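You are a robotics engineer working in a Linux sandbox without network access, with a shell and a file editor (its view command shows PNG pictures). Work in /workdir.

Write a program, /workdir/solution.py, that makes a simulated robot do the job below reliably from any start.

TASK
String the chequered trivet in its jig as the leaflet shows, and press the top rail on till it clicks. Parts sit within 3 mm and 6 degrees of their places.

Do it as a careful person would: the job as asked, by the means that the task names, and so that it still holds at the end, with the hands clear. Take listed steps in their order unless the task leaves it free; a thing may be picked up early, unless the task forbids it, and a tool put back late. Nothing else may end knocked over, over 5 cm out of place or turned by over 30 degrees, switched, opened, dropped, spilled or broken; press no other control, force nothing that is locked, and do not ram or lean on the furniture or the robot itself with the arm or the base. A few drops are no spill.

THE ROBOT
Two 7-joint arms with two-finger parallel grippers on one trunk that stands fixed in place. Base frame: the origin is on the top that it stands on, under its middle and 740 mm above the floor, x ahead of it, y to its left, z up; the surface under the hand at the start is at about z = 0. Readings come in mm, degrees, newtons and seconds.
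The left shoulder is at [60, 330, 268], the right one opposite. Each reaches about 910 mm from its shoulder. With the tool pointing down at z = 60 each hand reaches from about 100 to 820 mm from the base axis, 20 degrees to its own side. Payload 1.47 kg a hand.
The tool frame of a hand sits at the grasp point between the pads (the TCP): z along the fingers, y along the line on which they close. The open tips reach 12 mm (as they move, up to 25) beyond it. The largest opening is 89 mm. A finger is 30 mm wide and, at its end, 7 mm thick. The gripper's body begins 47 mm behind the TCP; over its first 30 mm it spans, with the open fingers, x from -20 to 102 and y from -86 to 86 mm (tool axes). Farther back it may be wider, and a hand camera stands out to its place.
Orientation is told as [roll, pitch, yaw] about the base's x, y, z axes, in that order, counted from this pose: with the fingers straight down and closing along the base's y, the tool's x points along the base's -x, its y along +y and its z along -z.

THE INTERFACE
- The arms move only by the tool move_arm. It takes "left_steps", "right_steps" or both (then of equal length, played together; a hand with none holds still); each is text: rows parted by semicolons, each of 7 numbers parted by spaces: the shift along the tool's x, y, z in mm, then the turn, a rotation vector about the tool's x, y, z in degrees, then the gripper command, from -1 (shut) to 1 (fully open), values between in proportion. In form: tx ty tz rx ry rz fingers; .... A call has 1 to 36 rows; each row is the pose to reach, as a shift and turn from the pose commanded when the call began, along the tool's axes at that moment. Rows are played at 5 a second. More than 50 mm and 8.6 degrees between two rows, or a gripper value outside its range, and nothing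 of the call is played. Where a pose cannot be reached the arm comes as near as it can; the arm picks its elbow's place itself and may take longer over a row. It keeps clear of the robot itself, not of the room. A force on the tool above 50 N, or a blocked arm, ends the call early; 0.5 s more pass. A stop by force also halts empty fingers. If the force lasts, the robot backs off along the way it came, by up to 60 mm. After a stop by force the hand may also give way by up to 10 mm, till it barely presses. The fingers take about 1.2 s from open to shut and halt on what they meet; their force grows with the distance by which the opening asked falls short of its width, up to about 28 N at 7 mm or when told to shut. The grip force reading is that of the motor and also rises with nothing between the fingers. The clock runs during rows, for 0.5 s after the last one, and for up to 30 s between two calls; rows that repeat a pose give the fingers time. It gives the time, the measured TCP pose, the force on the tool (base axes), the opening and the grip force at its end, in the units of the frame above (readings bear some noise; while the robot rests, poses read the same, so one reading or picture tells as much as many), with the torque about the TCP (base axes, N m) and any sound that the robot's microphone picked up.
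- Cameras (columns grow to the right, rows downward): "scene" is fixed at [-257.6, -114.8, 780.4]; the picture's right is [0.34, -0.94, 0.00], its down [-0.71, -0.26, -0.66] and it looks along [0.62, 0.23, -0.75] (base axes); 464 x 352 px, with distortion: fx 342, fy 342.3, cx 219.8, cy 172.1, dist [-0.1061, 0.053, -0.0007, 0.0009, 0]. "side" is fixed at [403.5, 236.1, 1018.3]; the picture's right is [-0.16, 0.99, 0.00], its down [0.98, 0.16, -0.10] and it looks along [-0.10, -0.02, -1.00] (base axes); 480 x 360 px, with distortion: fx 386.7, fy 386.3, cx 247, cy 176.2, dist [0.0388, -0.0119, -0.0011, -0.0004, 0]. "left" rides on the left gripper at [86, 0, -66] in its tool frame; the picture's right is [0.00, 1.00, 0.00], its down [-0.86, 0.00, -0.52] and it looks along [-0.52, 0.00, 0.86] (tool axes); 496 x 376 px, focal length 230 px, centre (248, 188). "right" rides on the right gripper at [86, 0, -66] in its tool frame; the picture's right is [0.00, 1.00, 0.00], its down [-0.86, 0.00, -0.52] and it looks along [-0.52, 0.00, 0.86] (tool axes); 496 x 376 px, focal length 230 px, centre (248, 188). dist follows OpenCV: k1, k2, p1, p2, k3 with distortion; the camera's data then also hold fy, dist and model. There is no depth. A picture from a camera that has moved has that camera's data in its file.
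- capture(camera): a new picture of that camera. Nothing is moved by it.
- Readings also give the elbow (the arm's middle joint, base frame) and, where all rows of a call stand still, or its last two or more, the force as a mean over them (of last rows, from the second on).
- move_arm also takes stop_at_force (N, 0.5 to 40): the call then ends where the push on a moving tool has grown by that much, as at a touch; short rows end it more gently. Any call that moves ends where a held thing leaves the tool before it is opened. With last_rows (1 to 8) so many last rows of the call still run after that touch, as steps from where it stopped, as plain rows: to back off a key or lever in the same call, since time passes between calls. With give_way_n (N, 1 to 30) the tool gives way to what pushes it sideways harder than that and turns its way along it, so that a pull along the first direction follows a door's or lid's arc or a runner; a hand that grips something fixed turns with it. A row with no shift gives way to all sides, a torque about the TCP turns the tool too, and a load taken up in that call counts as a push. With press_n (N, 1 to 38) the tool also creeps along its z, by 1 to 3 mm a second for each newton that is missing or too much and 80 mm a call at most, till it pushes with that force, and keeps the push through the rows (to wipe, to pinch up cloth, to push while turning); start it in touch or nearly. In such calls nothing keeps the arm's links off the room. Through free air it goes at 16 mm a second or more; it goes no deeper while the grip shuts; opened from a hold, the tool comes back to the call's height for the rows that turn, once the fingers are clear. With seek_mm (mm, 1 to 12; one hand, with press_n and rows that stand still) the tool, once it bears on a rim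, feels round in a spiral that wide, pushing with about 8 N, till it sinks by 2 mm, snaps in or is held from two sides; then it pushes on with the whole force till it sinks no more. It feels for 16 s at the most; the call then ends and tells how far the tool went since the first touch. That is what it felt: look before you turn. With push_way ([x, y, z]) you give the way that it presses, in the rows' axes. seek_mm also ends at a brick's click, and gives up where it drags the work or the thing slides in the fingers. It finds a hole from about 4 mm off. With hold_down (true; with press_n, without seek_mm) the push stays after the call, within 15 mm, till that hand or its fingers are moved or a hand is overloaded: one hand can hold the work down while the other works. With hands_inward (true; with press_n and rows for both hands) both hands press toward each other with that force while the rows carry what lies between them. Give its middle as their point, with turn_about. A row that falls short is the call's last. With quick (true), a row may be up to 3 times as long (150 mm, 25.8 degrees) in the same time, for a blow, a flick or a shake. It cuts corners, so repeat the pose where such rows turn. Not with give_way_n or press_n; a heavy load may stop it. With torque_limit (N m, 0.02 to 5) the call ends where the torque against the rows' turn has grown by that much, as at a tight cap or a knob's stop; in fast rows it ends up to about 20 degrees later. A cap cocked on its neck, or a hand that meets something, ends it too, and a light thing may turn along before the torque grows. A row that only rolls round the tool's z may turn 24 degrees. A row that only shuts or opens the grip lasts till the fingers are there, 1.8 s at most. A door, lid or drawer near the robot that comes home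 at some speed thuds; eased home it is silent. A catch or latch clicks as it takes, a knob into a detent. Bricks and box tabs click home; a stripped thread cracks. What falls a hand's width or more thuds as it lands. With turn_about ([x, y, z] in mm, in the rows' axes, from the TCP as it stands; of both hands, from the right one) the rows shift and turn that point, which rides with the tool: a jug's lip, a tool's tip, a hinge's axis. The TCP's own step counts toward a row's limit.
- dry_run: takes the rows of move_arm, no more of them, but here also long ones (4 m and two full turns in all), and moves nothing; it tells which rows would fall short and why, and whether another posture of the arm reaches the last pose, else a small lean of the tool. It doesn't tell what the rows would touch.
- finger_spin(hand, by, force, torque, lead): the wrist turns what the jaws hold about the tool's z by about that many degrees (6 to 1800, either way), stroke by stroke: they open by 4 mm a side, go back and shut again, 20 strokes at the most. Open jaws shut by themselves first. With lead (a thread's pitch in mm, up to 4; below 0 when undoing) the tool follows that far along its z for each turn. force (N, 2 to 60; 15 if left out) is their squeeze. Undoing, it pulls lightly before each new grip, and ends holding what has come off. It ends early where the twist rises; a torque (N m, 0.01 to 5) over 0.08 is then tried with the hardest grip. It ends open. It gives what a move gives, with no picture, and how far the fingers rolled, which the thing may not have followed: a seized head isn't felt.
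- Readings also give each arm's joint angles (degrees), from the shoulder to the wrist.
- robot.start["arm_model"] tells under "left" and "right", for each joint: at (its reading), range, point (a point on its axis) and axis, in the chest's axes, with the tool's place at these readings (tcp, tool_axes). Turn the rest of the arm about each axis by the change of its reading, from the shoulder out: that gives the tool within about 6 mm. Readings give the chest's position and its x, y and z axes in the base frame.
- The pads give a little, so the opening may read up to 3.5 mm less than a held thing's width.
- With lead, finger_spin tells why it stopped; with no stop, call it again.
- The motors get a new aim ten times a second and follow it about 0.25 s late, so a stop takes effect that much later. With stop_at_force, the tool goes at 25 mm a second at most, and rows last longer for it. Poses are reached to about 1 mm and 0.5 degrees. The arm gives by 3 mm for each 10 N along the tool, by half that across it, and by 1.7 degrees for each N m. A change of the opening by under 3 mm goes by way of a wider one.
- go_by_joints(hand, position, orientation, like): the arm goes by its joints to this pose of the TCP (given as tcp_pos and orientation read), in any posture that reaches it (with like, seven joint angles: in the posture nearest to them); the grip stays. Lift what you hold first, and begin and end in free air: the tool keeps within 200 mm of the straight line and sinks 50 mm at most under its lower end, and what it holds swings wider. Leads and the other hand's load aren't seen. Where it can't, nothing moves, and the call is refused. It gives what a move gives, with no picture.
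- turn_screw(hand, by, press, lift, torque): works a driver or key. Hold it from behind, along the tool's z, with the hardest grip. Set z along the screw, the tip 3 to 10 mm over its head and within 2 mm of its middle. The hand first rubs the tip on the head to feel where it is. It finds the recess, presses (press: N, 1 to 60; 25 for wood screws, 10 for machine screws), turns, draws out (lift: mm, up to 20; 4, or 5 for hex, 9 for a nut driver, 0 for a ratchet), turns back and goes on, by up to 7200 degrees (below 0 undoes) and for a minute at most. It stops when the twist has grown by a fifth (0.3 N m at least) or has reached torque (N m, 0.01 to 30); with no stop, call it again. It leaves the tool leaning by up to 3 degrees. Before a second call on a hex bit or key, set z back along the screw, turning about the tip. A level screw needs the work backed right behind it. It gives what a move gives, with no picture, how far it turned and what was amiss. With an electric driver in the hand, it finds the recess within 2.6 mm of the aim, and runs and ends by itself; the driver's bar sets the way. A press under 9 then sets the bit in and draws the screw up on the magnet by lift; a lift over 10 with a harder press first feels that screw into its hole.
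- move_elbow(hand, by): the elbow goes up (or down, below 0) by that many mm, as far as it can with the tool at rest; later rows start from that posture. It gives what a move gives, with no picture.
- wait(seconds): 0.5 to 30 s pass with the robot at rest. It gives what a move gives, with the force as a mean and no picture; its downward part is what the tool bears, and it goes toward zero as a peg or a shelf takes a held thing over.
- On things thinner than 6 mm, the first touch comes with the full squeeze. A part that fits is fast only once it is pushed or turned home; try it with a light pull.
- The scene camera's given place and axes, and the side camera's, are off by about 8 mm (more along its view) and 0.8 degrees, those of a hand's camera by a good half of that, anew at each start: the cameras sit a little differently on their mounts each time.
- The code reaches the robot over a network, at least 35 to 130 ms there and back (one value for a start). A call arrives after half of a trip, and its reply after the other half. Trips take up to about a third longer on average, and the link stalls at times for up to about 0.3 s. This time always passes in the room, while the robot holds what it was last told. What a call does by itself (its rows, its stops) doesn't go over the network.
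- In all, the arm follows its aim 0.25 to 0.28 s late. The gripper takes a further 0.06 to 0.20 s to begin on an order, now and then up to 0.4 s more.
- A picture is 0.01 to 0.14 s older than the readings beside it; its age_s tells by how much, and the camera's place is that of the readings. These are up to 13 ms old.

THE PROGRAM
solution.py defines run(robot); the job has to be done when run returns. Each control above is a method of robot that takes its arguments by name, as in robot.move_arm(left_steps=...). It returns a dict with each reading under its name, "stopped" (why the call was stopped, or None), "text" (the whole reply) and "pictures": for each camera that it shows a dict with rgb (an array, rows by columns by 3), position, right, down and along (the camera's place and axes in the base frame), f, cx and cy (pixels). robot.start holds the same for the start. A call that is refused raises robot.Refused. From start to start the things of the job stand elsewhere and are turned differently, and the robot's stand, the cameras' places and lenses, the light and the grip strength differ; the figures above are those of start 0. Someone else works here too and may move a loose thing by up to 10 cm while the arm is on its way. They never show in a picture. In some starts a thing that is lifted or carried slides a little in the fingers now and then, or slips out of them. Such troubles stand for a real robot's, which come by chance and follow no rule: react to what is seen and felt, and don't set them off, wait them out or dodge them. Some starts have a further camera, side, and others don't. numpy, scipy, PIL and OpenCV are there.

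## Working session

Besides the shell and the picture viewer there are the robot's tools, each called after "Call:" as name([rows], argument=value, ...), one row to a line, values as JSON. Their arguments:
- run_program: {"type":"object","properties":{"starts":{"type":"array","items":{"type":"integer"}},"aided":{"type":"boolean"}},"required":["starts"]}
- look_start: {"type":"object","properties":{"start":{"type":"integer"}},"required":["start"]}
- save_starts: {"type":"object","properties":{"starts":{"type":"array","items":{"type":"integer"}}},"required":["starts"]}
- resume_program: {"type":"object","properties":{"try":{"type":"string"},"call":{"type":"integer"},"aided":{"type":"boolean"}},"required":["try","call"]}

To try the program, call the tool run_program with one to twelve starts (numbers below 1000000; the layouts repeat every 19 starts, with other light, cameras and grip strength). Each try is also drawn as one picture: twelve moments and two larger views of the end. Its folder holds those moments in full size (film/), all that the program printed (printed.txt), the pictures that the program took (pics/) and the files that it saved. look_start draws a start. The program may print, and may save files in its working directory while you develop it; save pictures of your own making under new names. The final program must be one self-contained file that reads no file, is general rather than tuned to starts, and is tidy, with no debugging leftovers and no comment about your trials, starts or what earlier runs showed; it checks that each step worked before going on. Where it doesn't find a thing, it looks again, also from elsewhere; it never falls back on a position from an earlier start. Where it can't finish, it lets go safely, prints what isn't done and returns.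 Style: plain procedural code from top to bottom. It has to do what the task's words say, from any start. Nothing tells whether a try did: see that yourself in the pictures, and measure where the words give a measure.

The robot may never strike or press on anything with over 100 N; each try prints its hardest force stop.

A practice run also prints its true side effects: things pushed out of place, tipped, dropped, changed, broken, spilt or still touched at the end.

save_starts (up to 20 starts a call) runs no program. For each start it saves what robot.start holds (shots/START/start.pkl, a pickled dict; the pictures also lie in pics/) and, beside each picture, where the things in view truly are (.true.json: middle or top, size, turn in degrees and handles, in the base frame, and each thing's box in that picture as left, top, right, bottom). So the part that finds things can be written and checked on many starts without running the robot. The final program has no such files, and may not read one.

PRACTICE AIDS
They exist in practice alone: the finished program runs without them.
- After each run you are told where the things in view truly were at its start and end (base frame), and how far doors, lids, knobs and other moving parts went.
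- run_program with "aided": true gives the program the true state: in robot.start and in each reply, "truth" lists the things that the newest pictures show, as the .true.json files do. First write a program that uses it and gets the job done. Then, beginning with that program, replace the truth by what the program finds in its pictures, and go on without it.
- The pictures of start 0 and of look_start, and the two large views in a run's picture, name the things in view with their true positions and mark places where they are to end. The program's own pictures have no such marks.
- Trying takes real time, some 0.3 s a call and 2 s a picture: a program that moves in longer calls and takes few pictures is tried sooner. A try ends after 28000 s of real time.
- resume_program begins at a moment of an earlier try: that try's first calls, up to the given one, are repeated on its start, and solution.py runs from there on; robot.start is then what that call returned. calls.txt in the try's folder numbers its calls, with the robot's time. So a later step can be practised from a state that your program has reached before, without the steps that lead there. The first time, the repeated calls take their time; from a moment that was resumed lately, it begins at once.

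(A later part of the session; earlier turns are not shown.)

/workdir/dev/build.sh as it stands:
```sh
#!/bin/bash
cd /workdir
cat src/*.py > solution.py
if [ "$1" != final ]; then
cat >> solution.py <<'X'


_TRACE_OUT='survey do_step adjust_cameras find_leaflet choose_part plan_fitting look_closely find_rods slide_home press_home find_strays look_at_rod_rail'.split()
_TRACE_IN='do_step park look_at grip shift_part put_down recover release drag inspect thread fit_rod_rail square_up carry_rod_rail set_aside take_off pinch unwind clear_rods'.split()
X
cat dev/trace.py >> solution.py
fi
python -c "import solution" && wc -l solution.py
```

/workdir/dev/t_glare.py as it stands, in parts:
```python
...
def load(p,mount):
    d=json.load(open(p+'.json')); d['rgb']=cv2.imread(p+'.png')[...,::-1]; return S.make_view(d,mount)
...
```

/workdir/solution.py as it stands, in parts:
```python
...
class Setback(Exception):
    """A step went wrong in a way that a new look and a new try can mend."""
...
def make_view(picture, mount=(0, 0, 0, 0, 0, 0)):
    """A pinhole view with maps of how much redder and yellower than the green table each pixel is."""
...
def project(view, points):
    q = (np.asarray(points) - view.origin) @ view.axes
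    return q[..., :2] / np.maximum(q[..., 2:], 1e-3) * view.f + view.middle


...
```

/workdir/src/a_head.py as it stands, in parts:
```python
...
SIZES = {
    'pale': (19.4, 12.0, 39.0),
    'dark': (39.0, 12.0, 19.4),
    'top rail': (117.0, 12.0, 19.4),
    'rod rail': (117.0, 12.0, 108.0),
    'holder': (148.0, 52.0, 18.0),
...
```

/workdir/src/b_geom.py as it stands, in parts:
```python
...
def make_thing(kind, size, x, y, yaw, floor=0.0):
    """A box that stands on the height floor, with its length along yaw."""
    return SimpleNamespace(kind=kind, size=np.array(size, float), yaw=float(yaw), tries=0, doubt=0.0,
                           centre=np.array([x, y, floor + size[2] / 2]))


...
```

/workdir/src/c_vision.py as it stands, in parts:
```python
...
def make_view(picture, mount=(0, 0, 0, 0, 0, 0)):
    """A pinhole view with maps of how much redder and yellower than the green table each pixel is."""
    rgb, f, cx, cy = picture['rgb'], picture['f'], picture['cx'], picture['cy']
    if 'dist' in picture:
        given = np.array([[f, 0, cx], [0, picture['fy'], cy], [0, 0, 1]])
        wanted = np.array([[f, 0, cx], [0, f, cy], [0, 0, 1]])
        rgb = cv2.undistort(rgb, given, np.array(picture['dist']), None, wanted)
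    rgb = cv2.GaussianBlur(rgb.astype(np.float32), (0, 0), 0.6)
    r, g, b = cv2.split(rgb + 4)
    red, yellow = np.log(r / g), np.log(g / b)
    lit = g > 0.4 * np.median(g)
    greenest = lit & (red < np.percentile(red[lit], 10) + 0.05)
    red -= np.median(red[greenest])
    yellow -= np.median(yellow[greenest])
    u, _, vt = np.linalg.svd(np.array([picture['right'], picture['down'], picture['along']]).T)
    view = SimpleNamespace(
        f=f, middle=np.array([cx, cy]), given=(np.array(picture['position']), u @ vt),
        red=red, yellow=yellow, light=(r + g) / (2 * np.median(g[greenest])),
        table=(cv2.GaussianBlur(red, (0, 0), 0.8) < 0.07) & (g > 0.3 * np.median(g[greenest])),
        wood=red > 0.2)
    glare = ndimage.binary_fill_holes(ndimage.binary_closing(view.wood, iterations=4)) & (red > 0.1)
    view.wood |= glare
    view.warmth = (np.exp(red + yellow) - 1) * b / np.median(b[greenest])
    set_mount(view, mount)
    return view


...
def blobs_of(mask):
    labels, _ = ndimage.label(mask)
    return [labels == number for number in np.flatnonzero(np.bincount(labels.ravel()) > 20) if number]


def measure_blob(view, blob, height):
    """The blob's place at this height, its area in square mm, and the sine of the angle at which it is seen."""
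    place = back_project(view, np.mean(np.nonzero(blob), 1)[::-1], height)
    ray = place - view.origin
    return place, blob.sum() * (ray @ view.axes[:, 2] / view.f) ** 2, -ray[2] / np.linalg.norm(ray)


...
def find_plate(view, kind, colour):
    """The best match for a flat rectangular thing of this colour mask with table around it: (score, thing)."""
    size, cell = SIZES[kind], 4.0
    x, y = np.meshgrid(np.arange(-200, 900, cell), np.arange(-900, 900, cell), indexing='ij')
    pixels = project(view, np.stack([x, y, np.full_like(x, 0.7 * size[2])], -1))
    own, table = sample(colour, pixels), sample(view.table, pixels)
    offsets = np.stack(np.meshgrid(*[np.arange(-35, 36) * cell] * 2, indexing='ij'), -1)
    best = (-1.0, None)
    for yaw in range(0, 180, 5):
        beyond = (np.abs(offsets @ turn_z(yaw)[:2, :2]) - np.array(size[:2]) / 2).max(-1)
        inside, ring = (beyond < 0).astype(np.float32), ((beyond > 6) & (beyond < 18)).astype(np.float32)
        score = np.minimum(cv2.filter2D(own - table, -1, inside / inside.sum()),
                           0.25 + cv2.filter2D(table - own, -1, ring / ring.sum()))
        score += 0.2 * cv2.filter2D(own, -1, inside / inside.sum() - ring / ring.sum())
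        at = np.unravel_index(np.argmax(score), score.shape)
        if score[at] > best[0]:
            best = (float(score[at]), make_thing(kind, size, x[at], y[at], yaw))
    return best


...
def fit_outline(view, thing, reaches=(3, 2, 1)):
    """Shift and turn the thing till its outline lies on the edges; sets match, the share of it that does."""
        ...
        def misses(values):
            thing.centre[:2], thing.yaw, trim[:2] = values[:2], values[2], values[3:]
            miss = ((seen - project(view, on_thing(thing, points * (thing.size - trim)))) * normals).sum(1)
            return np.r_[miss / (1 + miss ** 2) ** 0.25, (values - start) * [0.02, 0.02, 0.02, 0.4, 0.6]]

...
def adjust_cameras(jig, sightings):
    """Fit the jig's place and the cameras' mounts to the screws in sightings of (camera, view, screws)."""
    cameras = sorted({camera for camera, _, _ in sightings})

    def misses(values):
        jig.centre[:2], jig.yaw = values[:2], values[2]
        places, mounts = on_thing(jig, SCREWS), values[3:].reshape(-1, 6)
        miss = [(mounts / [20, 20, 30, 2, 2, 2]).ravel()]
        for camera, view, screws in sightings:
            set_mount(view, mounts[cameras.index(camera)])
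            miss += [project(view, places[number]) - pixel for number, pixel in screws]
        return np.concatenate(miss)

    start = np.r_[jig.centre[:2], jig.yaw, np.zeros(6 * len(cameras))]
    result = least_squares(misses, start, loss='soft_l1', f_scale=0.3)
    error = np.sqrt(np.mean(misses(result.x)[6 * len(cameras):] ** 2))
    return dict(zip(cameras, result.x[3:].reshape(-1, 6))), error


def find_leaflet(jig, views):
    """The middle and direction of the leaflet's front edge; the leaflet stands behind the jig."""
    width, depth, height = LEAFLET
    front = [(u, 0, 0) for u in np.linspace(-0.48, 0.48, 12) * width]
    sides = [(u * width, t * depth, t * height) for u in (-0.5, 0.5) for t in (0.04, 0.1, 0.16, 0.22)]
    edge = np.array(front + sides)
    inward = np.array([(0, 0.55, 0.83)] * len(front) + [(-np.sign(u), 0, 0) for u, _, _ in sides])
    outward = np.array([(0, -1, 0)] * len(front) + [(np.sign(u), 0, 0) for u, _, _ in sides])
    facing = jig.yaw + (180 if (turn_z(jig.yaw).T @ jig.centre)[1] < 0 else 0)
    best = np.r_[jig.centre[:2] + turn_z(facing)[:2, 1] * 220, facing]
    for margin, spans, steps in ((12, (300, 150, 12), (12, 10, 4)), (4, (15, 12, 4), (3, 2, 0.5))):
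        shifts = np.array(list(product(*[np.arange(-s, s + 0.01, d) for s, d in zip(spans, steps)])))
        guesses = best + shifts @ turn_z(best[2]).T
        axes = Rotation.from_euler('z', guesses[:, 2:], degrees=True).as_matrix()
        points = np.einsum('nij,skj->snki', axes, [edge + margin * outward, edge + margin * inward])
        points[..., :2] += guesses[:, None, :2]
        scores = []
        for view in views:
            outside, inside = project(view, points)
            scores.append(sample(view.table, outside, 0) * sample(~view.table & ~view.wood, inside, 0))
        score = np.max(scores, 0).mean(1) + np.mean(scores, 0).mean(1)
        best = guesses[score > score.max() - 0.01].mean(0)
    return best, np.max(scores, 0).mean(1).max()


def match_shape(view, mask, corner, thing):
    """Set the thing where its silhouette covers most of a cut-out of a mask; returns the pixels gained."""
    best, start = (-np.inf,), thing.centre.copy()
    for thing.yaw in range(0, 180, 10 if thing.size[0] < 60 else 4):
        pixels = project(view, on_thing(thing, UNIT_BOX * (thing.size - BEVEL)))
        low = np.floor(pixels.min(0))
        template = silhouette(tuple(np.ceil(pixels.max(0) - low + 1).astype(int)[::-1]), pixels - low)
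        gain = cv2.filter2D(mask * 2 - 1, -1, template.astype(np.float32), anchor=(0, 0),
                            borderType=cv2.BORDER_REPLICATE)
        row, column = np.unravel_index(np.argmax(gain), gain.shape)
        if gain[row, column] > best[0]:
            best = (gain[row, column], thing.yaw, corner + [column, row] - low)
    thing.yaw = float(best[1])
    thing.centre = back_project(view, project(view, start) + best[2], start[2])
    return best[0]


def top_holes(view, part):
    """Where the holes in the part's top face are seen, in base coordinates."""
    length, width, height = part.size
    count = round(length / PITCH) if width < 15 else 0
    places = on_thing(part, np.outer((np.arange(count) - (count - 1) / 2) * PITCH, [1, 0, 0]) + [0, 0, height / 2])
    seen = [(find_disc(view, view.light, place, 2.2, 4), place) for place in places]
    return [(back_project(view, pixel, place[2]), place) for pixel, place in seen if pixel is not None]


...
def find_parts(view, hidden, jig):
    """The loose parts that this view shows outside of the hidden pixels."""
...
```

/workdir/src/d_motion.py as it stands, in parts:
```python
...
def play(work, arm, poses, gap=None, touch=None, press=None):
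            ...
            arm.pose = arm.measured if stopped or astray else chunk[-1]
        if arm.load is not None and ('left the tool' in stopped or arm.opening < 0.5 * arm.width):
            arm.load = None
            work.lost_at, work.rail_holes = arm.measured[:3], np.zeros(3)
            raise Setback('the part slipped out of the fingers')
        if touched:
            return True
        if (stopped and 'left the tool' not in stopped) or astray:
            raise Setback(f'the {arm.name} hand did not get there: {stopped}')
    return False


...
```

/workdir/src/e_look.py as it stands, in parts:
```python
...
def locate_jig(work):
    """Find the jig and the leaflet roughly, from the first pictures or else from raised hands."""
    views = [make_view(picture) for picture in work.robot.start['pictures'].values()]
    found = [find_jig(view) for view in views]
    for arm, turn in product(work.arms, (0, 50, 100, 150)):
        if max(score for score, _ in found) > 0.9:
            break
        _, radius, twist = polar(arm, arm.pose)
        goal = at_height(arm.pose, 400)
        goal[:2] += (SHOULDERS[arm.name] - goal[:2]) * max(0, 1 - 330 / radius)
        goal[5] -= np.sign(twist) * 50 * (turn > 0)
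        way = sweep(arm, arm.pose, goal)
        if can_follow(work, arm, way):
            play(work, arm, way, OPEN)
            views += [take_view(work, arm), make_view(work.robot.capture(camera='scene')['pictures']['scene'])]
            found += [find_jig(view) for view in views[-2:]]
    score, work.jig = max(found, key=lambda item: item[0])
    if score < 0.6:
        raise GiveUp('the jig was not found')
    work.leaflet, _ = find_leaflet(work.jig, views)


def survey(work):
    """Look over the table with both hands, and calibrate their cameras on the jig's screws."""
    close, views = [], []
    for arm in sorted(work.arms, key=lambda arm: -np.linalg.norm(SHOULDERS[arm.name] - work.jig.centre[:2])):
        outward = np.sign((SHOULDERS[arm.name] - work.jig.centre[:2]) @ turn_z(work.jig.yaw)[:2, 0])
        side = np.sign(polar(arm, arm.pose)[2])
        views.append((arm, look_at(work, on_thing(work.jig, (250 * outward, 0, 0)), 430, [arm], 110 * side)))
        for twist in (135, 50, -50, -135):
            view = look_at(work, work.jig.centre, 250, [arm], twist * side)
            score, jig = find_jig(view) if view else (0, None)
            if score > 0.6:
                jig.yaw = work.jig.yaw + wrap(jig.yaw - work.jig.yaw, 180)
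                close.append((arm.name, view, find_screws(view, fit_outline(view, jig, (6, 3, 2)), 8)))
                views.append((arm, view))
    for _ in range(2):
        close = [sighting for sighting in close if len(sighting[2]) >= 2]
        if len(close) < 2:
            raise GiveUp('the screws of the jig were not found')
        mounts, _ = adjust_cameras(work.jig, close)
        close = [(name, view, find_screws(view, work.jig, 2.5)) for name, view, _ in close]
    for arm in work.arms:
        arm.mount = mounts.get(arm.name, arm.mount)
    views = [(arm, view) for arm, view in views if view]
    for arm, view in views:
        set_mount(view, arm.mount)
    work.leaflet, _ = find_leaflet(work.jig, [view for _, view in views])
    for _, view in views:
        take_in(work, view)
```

```bash
cd /workdir && sed -i 's|        pixels = project(view, on_thing(thing, UNIT_BOX \* (thing.size - BEVEL)))|        pixels = np.clip(project(view, on_thing(thing, UNIT_BOX * (thing.size - BEVEL))), -300, 800)|' src/c_vision.py dev/old_sol.py && dev/build.sh final && sed -i "s|        vo,vn=|        if c['position'][2]<190: continue\n        vo,vn=|" dev/t_diff.py && timeout 570 python dev/t_diff.py 'runs/031_*' 'runs/036_*' 'runs/023_*' 'runs/022_start20' 'runs/029_start35' 2>&1 | cut -c1-230 | tail -60
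```

```text
1514 solution.py
031_start206/pics/053_right.png OLD ['pale[152, 171, 20] m0.92 d2272'] NEW []
031_start206/pics/085_right.png OLD ['dark[406, 28, 20] m0.78 d1054'] NEW ['top rail[368, 59, 10] m0.66 d836']
031_start211/pics/031_right.png OLD [] NEW ['dark[333, -215, 10] m0.52 d3151']
031_start215/pics/053_left.png OLD [] NEW ['pale[425, 398, 20] m0.80 d1614']
036_start51/pics/426_right.png OLD ['dark[364, -318, 20] m0.81 d1298'] NEW ['dark[363, -308, 10] m0.76 d660']
036_start54/pics/010_left.png OLD ['dark[255, -205, 20] m0.76 d1505'] NEW ['dark[257, -202, 10] m0.84 d443']
036_start54/pics/178_right.png OLD ['dark[255, -210, 20] m0.75 d1694'] NEW ['dark[258, -201, 10] m0.97 d286']
036_start54/pics/201_left.png OLD ['dark[254, -210, 20] m0.68 d2559'] NEW ['dark[258, -201, 10] m0.78 d633']
036_start54/pics/204_left.png OLD ['dark[206, -288, 20] m0.77 d1479'] NEW ['dark[214, -293, 10] m0.84 d446']
023_start202/pics/084_left.png OLD ['pale[208, 325, 20] m0.82 d2340'] NEW []
022_start20/pics/450_right.png OLD ['dark[329, -170, 20] m0.77 d1722'] NEW ['dark[331, -161, 10] m0.85 d479']
022_start20/pics/453_right.png OLD ['dark[329, -171, 19] m0.73 d1570'] NEW ['dark[330, -161, 10] m0.93 d326']
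compared 839
```

```bash
cd /workdir && cat > dev/t_glare2.py <<'X'
import sys,json,cv2,re,numpy as np
sys.path[:0]=['/workdir','/workdir/dev']
import solution as N, old_sol as O
num=lambda s:np.array([float(x) for x in s.split()])
ims=[]
for p,at in (('031_start206/pics/053_right',(152,171)),('023_start202/pics/084_left',(208,325)),('031_start206/pics/085_right',(390,40)),('031_start215/pics/053_left',(425,398))):
    p='runs/'+p; t=open(p.split('/pics')[0]+'/out.txt').read(); k='left' if 'left' in p else 'right'
    m=num(re.findall(k+r':\[(.*?)\]',t)[-1]); d=json.load(open(p+'.json')); d['rgb']=cv2.imread(p+'.png')[...,::-1]
    vo,vn=O.make_view(d,m),N.make_view(d,m); px=N.project(vn,np.r_[at,15]).astype(int)+60
    cut=lambda x:cv2.copyMakeBorder(x,60,60,60,60,0)[px[1]-45:px[1]+45,px[0]-45:px[0]+45]
    ims.append(np.hstack([cut(cv2.imread(p+'.png'))]+[cut(cv2.cvtColor(np.clip(x,0,255).astype(np.uint8),cv2.COLOR_GRAY2BGR)) for x in (vn.red*400+40,vo.wood*255.,vn.wood*255.)]))
cv2.imwrite('v/m.png',cv2.resize(np.vstack(ims),None,fx=2.6,fy=2.6,interpolation=cv2.INTER_NEAREST))
X
python dev/t_glare2.py
```

```text
(no output)
```

View /workdir/v/m.png

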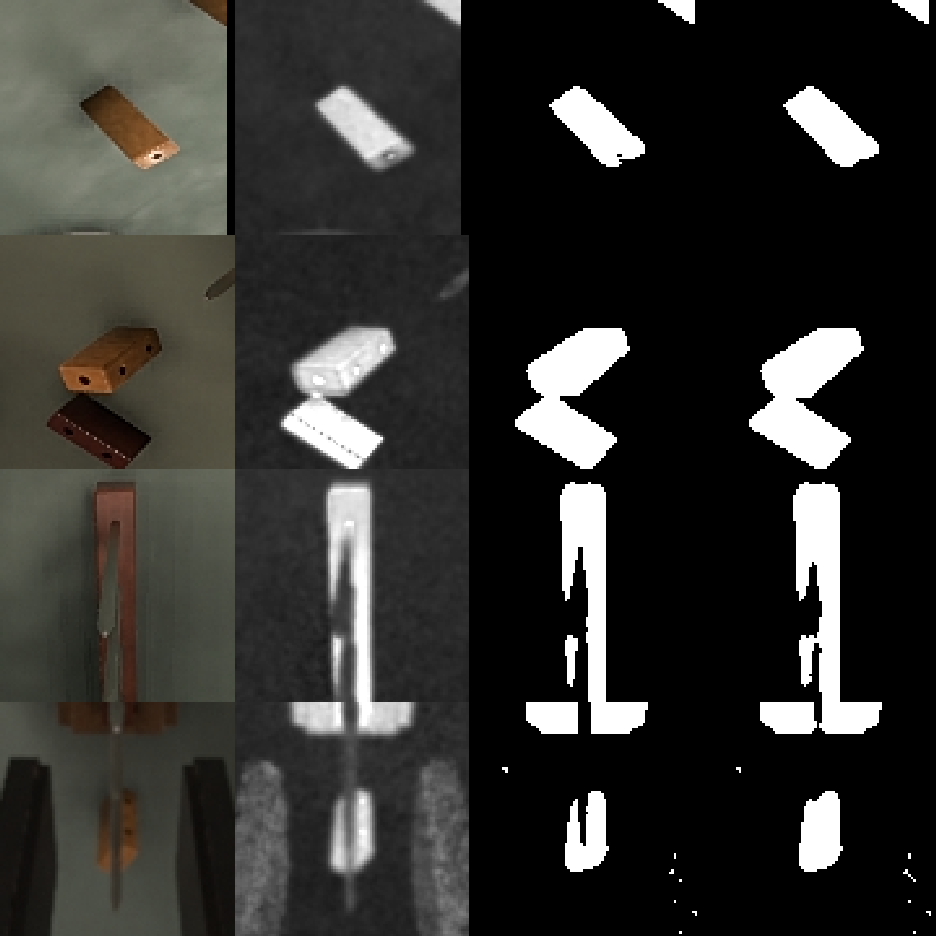

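```bash
cd /workdir && cat >> dev/t_glare2.py <<'X'
from itertools import permutations
for p,at in (('031_start206/pics/053_right',(152,171)),('023_start202/pics/084_left',(208,325))):
    p='runs/'+p; t=open(p.split('/pics')[0]+'/out.txt').read(); k='left' if 'left' in p else 'right'
    m=num(re.findall(k+r':\[(.*?)\]',t)[-1]); d=json.load(open(p+'.json')); d['rgb']=cv2.imread(p+'.png')[...,::-1]
    for S in (O,N):
        v=S.make_view(d,m); jig=S.make_thing('jig',S.SIZES['jig'],300,0,90)
        print(S.__name__,[f'{x.kind}{x.centre.round().astype(int).tolist()} m{x.match:.2f} d{x.doubt:.0f}' for x in S.find_parts(v,np.zeros_like(v.wood),jig) if np.hypot(*(x.centre[:2]-at))<60])
        for blob in S.blobs_of(v.wood):
            place,area,st=S.measure_blob(v,blob,10)
            if np.hypot(*(place[:2]-at))>40: continue
            rows,columns=np.nonzero(blob); corner=np.maximum([columns.min()-6,rows.min()-6],0)
            mask=blob[corner[1]:rows.max()+7,corner[0]:columns.max()+7].astype(np.float32)
            for size in permutations(S.SIZES['dark']):
                if size[0]>size[1]:
                    t=S.make_thing('dark',size,*S.measure_blob(v,blob,size[2]/2)[0][:2],0)
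                    g=S.match_shape(v,mask,corner,t); c=t.centre.copy(); y=t.yaw; S.fit_outline(v,t,(2,1))
                    print('  ',size,round(g),c.round(1),y,t.centre.round(1),round(t.yaw),round(t.match,2),len(S.top_holes(v,t)),round(st,2))
X
python dev/t_glare2.py
```

```text
old_sol ['pale[152, 171, 20] m0.92 d2272']
   (39.0, 12.0, 19.4) 376 [133.6 178.5   9.7] 170.0 [135.7 178.5   9.7] 157 0.0 0 0.5
   (39.0, 19.4, 12.0) 373 [124.8 184.7   6. ] 150.0 [116.6 187.7   6. ] 156 0.68 0 0.5
   (19.4, 12.0, 39.0) 490 [153.1 170.4  19.5] 70.0 [151.7 171.3  19.5] 70 0.92 1 0.5
solution []
   (39.0, 12.0, 19.4) 381 [134.8 179.    9.7] 170.0 [135.6 178.6   9.7] 157 0.0 0 0.5
   (39.0, 19.4, 12.0) 370 [123.2 184.4   6. ] 150.0 [116.6 187.7   6. ] 156 0.67 0 0.5
   (19.4, 12.0, 39.0) 499 [154.1 170.9  19.5] 60.0 [151.8 171.2  19.5] 69 0.93 1 0.5
old_sol ['pale[208, 325, 20] m0.82 d2613']
   (39.0, 12.0, 19.4) 507 [172.1 281.8   9.7] 120.0 [172.7 281.2   9.7] 126 0.75 2 0.67
   (39.0, 19.4, 12.0) 529 [168.4 279.4   6. ] 120.0 [168.7 278.8   6. ] 126 0.83 0 0.67
   (19.4, 12.0, 39.0) 631 [206.7 324.3  19.5] 0.0 [207.6 325.4  19.5] -7 0.82 1 0.67
solution ['pale[208, 325, 20] m0.82 d2614']
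   (39.0, 12.0, 19.4) 531 [172.  281.7   9.7] 120.0 [172.7 281.2   9.7] 126 0.75 2 0.67
   (39.0, 19.4, 12.0) 548 [168.3 279.4   6. ] 120.0 [168.7 278.8   6. ] 126 0.83 0 0.67
   (19.4, 12.0, 39.0) 637 [206.6 324.3  19.5] 0.0 [207.6 325.4  19.5] -7 0.82 1 0.67
```

```bash
cd /workdir && python - <<'X'
import re
def sub(p,a,b,n=1):
    s=open(p).read(); assert s.count(a)==n,(p,a,s.count(a)); open(p,'w').write(s.replace(a,b))
c='src/c_vision.py'
sub(c,"""        wood=red > 0.2)
    glare = ndimage.binary_fill_holes(ndimage.binary_closing(view.wood, iterations=4)) & (red > 0.1)
    view.wood |= glare
    view.warmth = (np.exp(red + yellow) - 1) * b / np.median(b[greenest])
""","""        wood=(red > 0.2) | glare, warmth=(np.exp(red + yellow) - 1) * b / np.median(b[greenest]))
""")
sub(c,"""    u, _, vt = np.linalg.svd(""","""    glare = (red > 0.1) & ndimage.binary_fill_holes(ndimage.binary_closing(red > 0.2, iterations=4))
    u, _, vt = np.linalg.svd(""")
sub(c,"""    result = least_squares(misses, start, loss='soft_l1', f_scale=0.3)
    error = np.sqrt(np.mean(misses(result.x)[6 * len(cameras):] ** 2))
    return dict(zip(cameras, result.x[3:].reshape(-1, 6))), error
""","""    best = least_squares(misses, start, loss='soft_l1', f_scale=0.3).x
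    misses(best)
    return dict(zip(cameras, best[3:].reshape(-1, 6)))
""")
sub(c,"    return best, np.max(scores, 0).mean(1).max()\n","    return best\n")
sub(c,'"""Where the holes in the part\'s top face are seen, in base coordinates."""','"""The holes that show in the part\'s top face, each as (where it is seen, where it is expected)."""')
e='src/e_look.py'
sub(e,"work.leaflet, _ = find_leaflet","work.leaflet = find_leaflet",2)
sub(e,"mounts, _ = adjust_cameras","mounts = adjust_cameras")
d='src/d_motion.py'
sub(d,"raise Setback(f'the {arm.name} hand did not get there: {stopped}')","raise Setback(f'the {arm.name} hand did not get there ({stopped or \"it fell short\"})')")
X
dev/build.sh final && python dev/t_glare.py | head -4; awk 'length>120' solution.py; python -m pyflakes solution.py 2>&1 | head; python - <<'X'
import ast,re
s=open('/workdir/solution.py').read(); t=ast.parse(s)
names=[n.name for n in t.body if isinstance(n,(ast.FunctionDef,ast.ClassDef))]+[x.id for n in t.body if isinstance(n,ast.Assign) for x in n.targets]
print('unused:',[n for n in names if len(re.findall(r'\b'+n+r'\b',s))<2])
print([l.strip() for l in s.split('\n') if '#' in l and '-----' not in l])
print(re.findall(r'open\(|truth|pickle|imread|print\(.*',s))
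X
```

```text
1512 solution.py
runs/036_start54/pics/178_right [ 258.2614546  -201.30550315   10.        ] 501.56419172243284 414
(39.0, 12.0, 19.4) 353 [ 258.3 -201.3    9.7] [ 258.5 -201.5    9.7] 66 0.97 2
(39.0, 19.4, 12.0) 158 [ 258.2 -201.2    6. ] [ 258.4 -201.3    6. ] 66 0.08 0
(19.4, 12.0, 39.0) 188 [ 256.5 -206.4   19.5] [ 255.1 -209.7   19.5] 66 0.77 1
python3.13: No module named pyflakes
unused: []
['# The kit. Sizes are (length, width, height) of a thing as it stands in the trivet or on the table.', "FLUSH = 13.8  # the most that the fingers read across blocks that lie in the trivet's plane", "# The leaflet's steps: the part, its place along the jig, the height of its foot, and how far the fingers", '# are set off along the jig so that they pass the neighbouring block.', '# The hand.', "GRIP_HEIGHTS = {'rod rail': 65.0, 'pale': 45.0, 'dark': 28.0, 'top rail': 28.0}  # of the TCP over the foot", 'SIGHT = np.array([-0.33, 0.0, 0.944])  # a ray of the hand camera that passes clear of the fingers', 'TIME_LIMIT = 3000.0  # seconds', '# A top rail is laid on its holes from the side opposite them, so they must not face away from the robot.']
["print(f'Trying again, as {setback}.')", "print('The trivet is strung and the top rail has clicked.')", "print(f'Not done: {reason}. {work.done} of {len(STEPS)} parts are fitted.')", "print(f'The hands are not clear, as {reason}.')"]
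```

```bash
cd /workdir && sed -i 's|^    misses(best)$|    misses(best)  # leaves the jig and the views at these values|' src/c_vision.py && dev/build.sh final && cp -r src bak/src_037 && cp solution.py bak/final_037.py && md5sum solution.py
```

```text
1512 solution.py
d508156dfe9e387e8deef195a38a918b  solution.py
```

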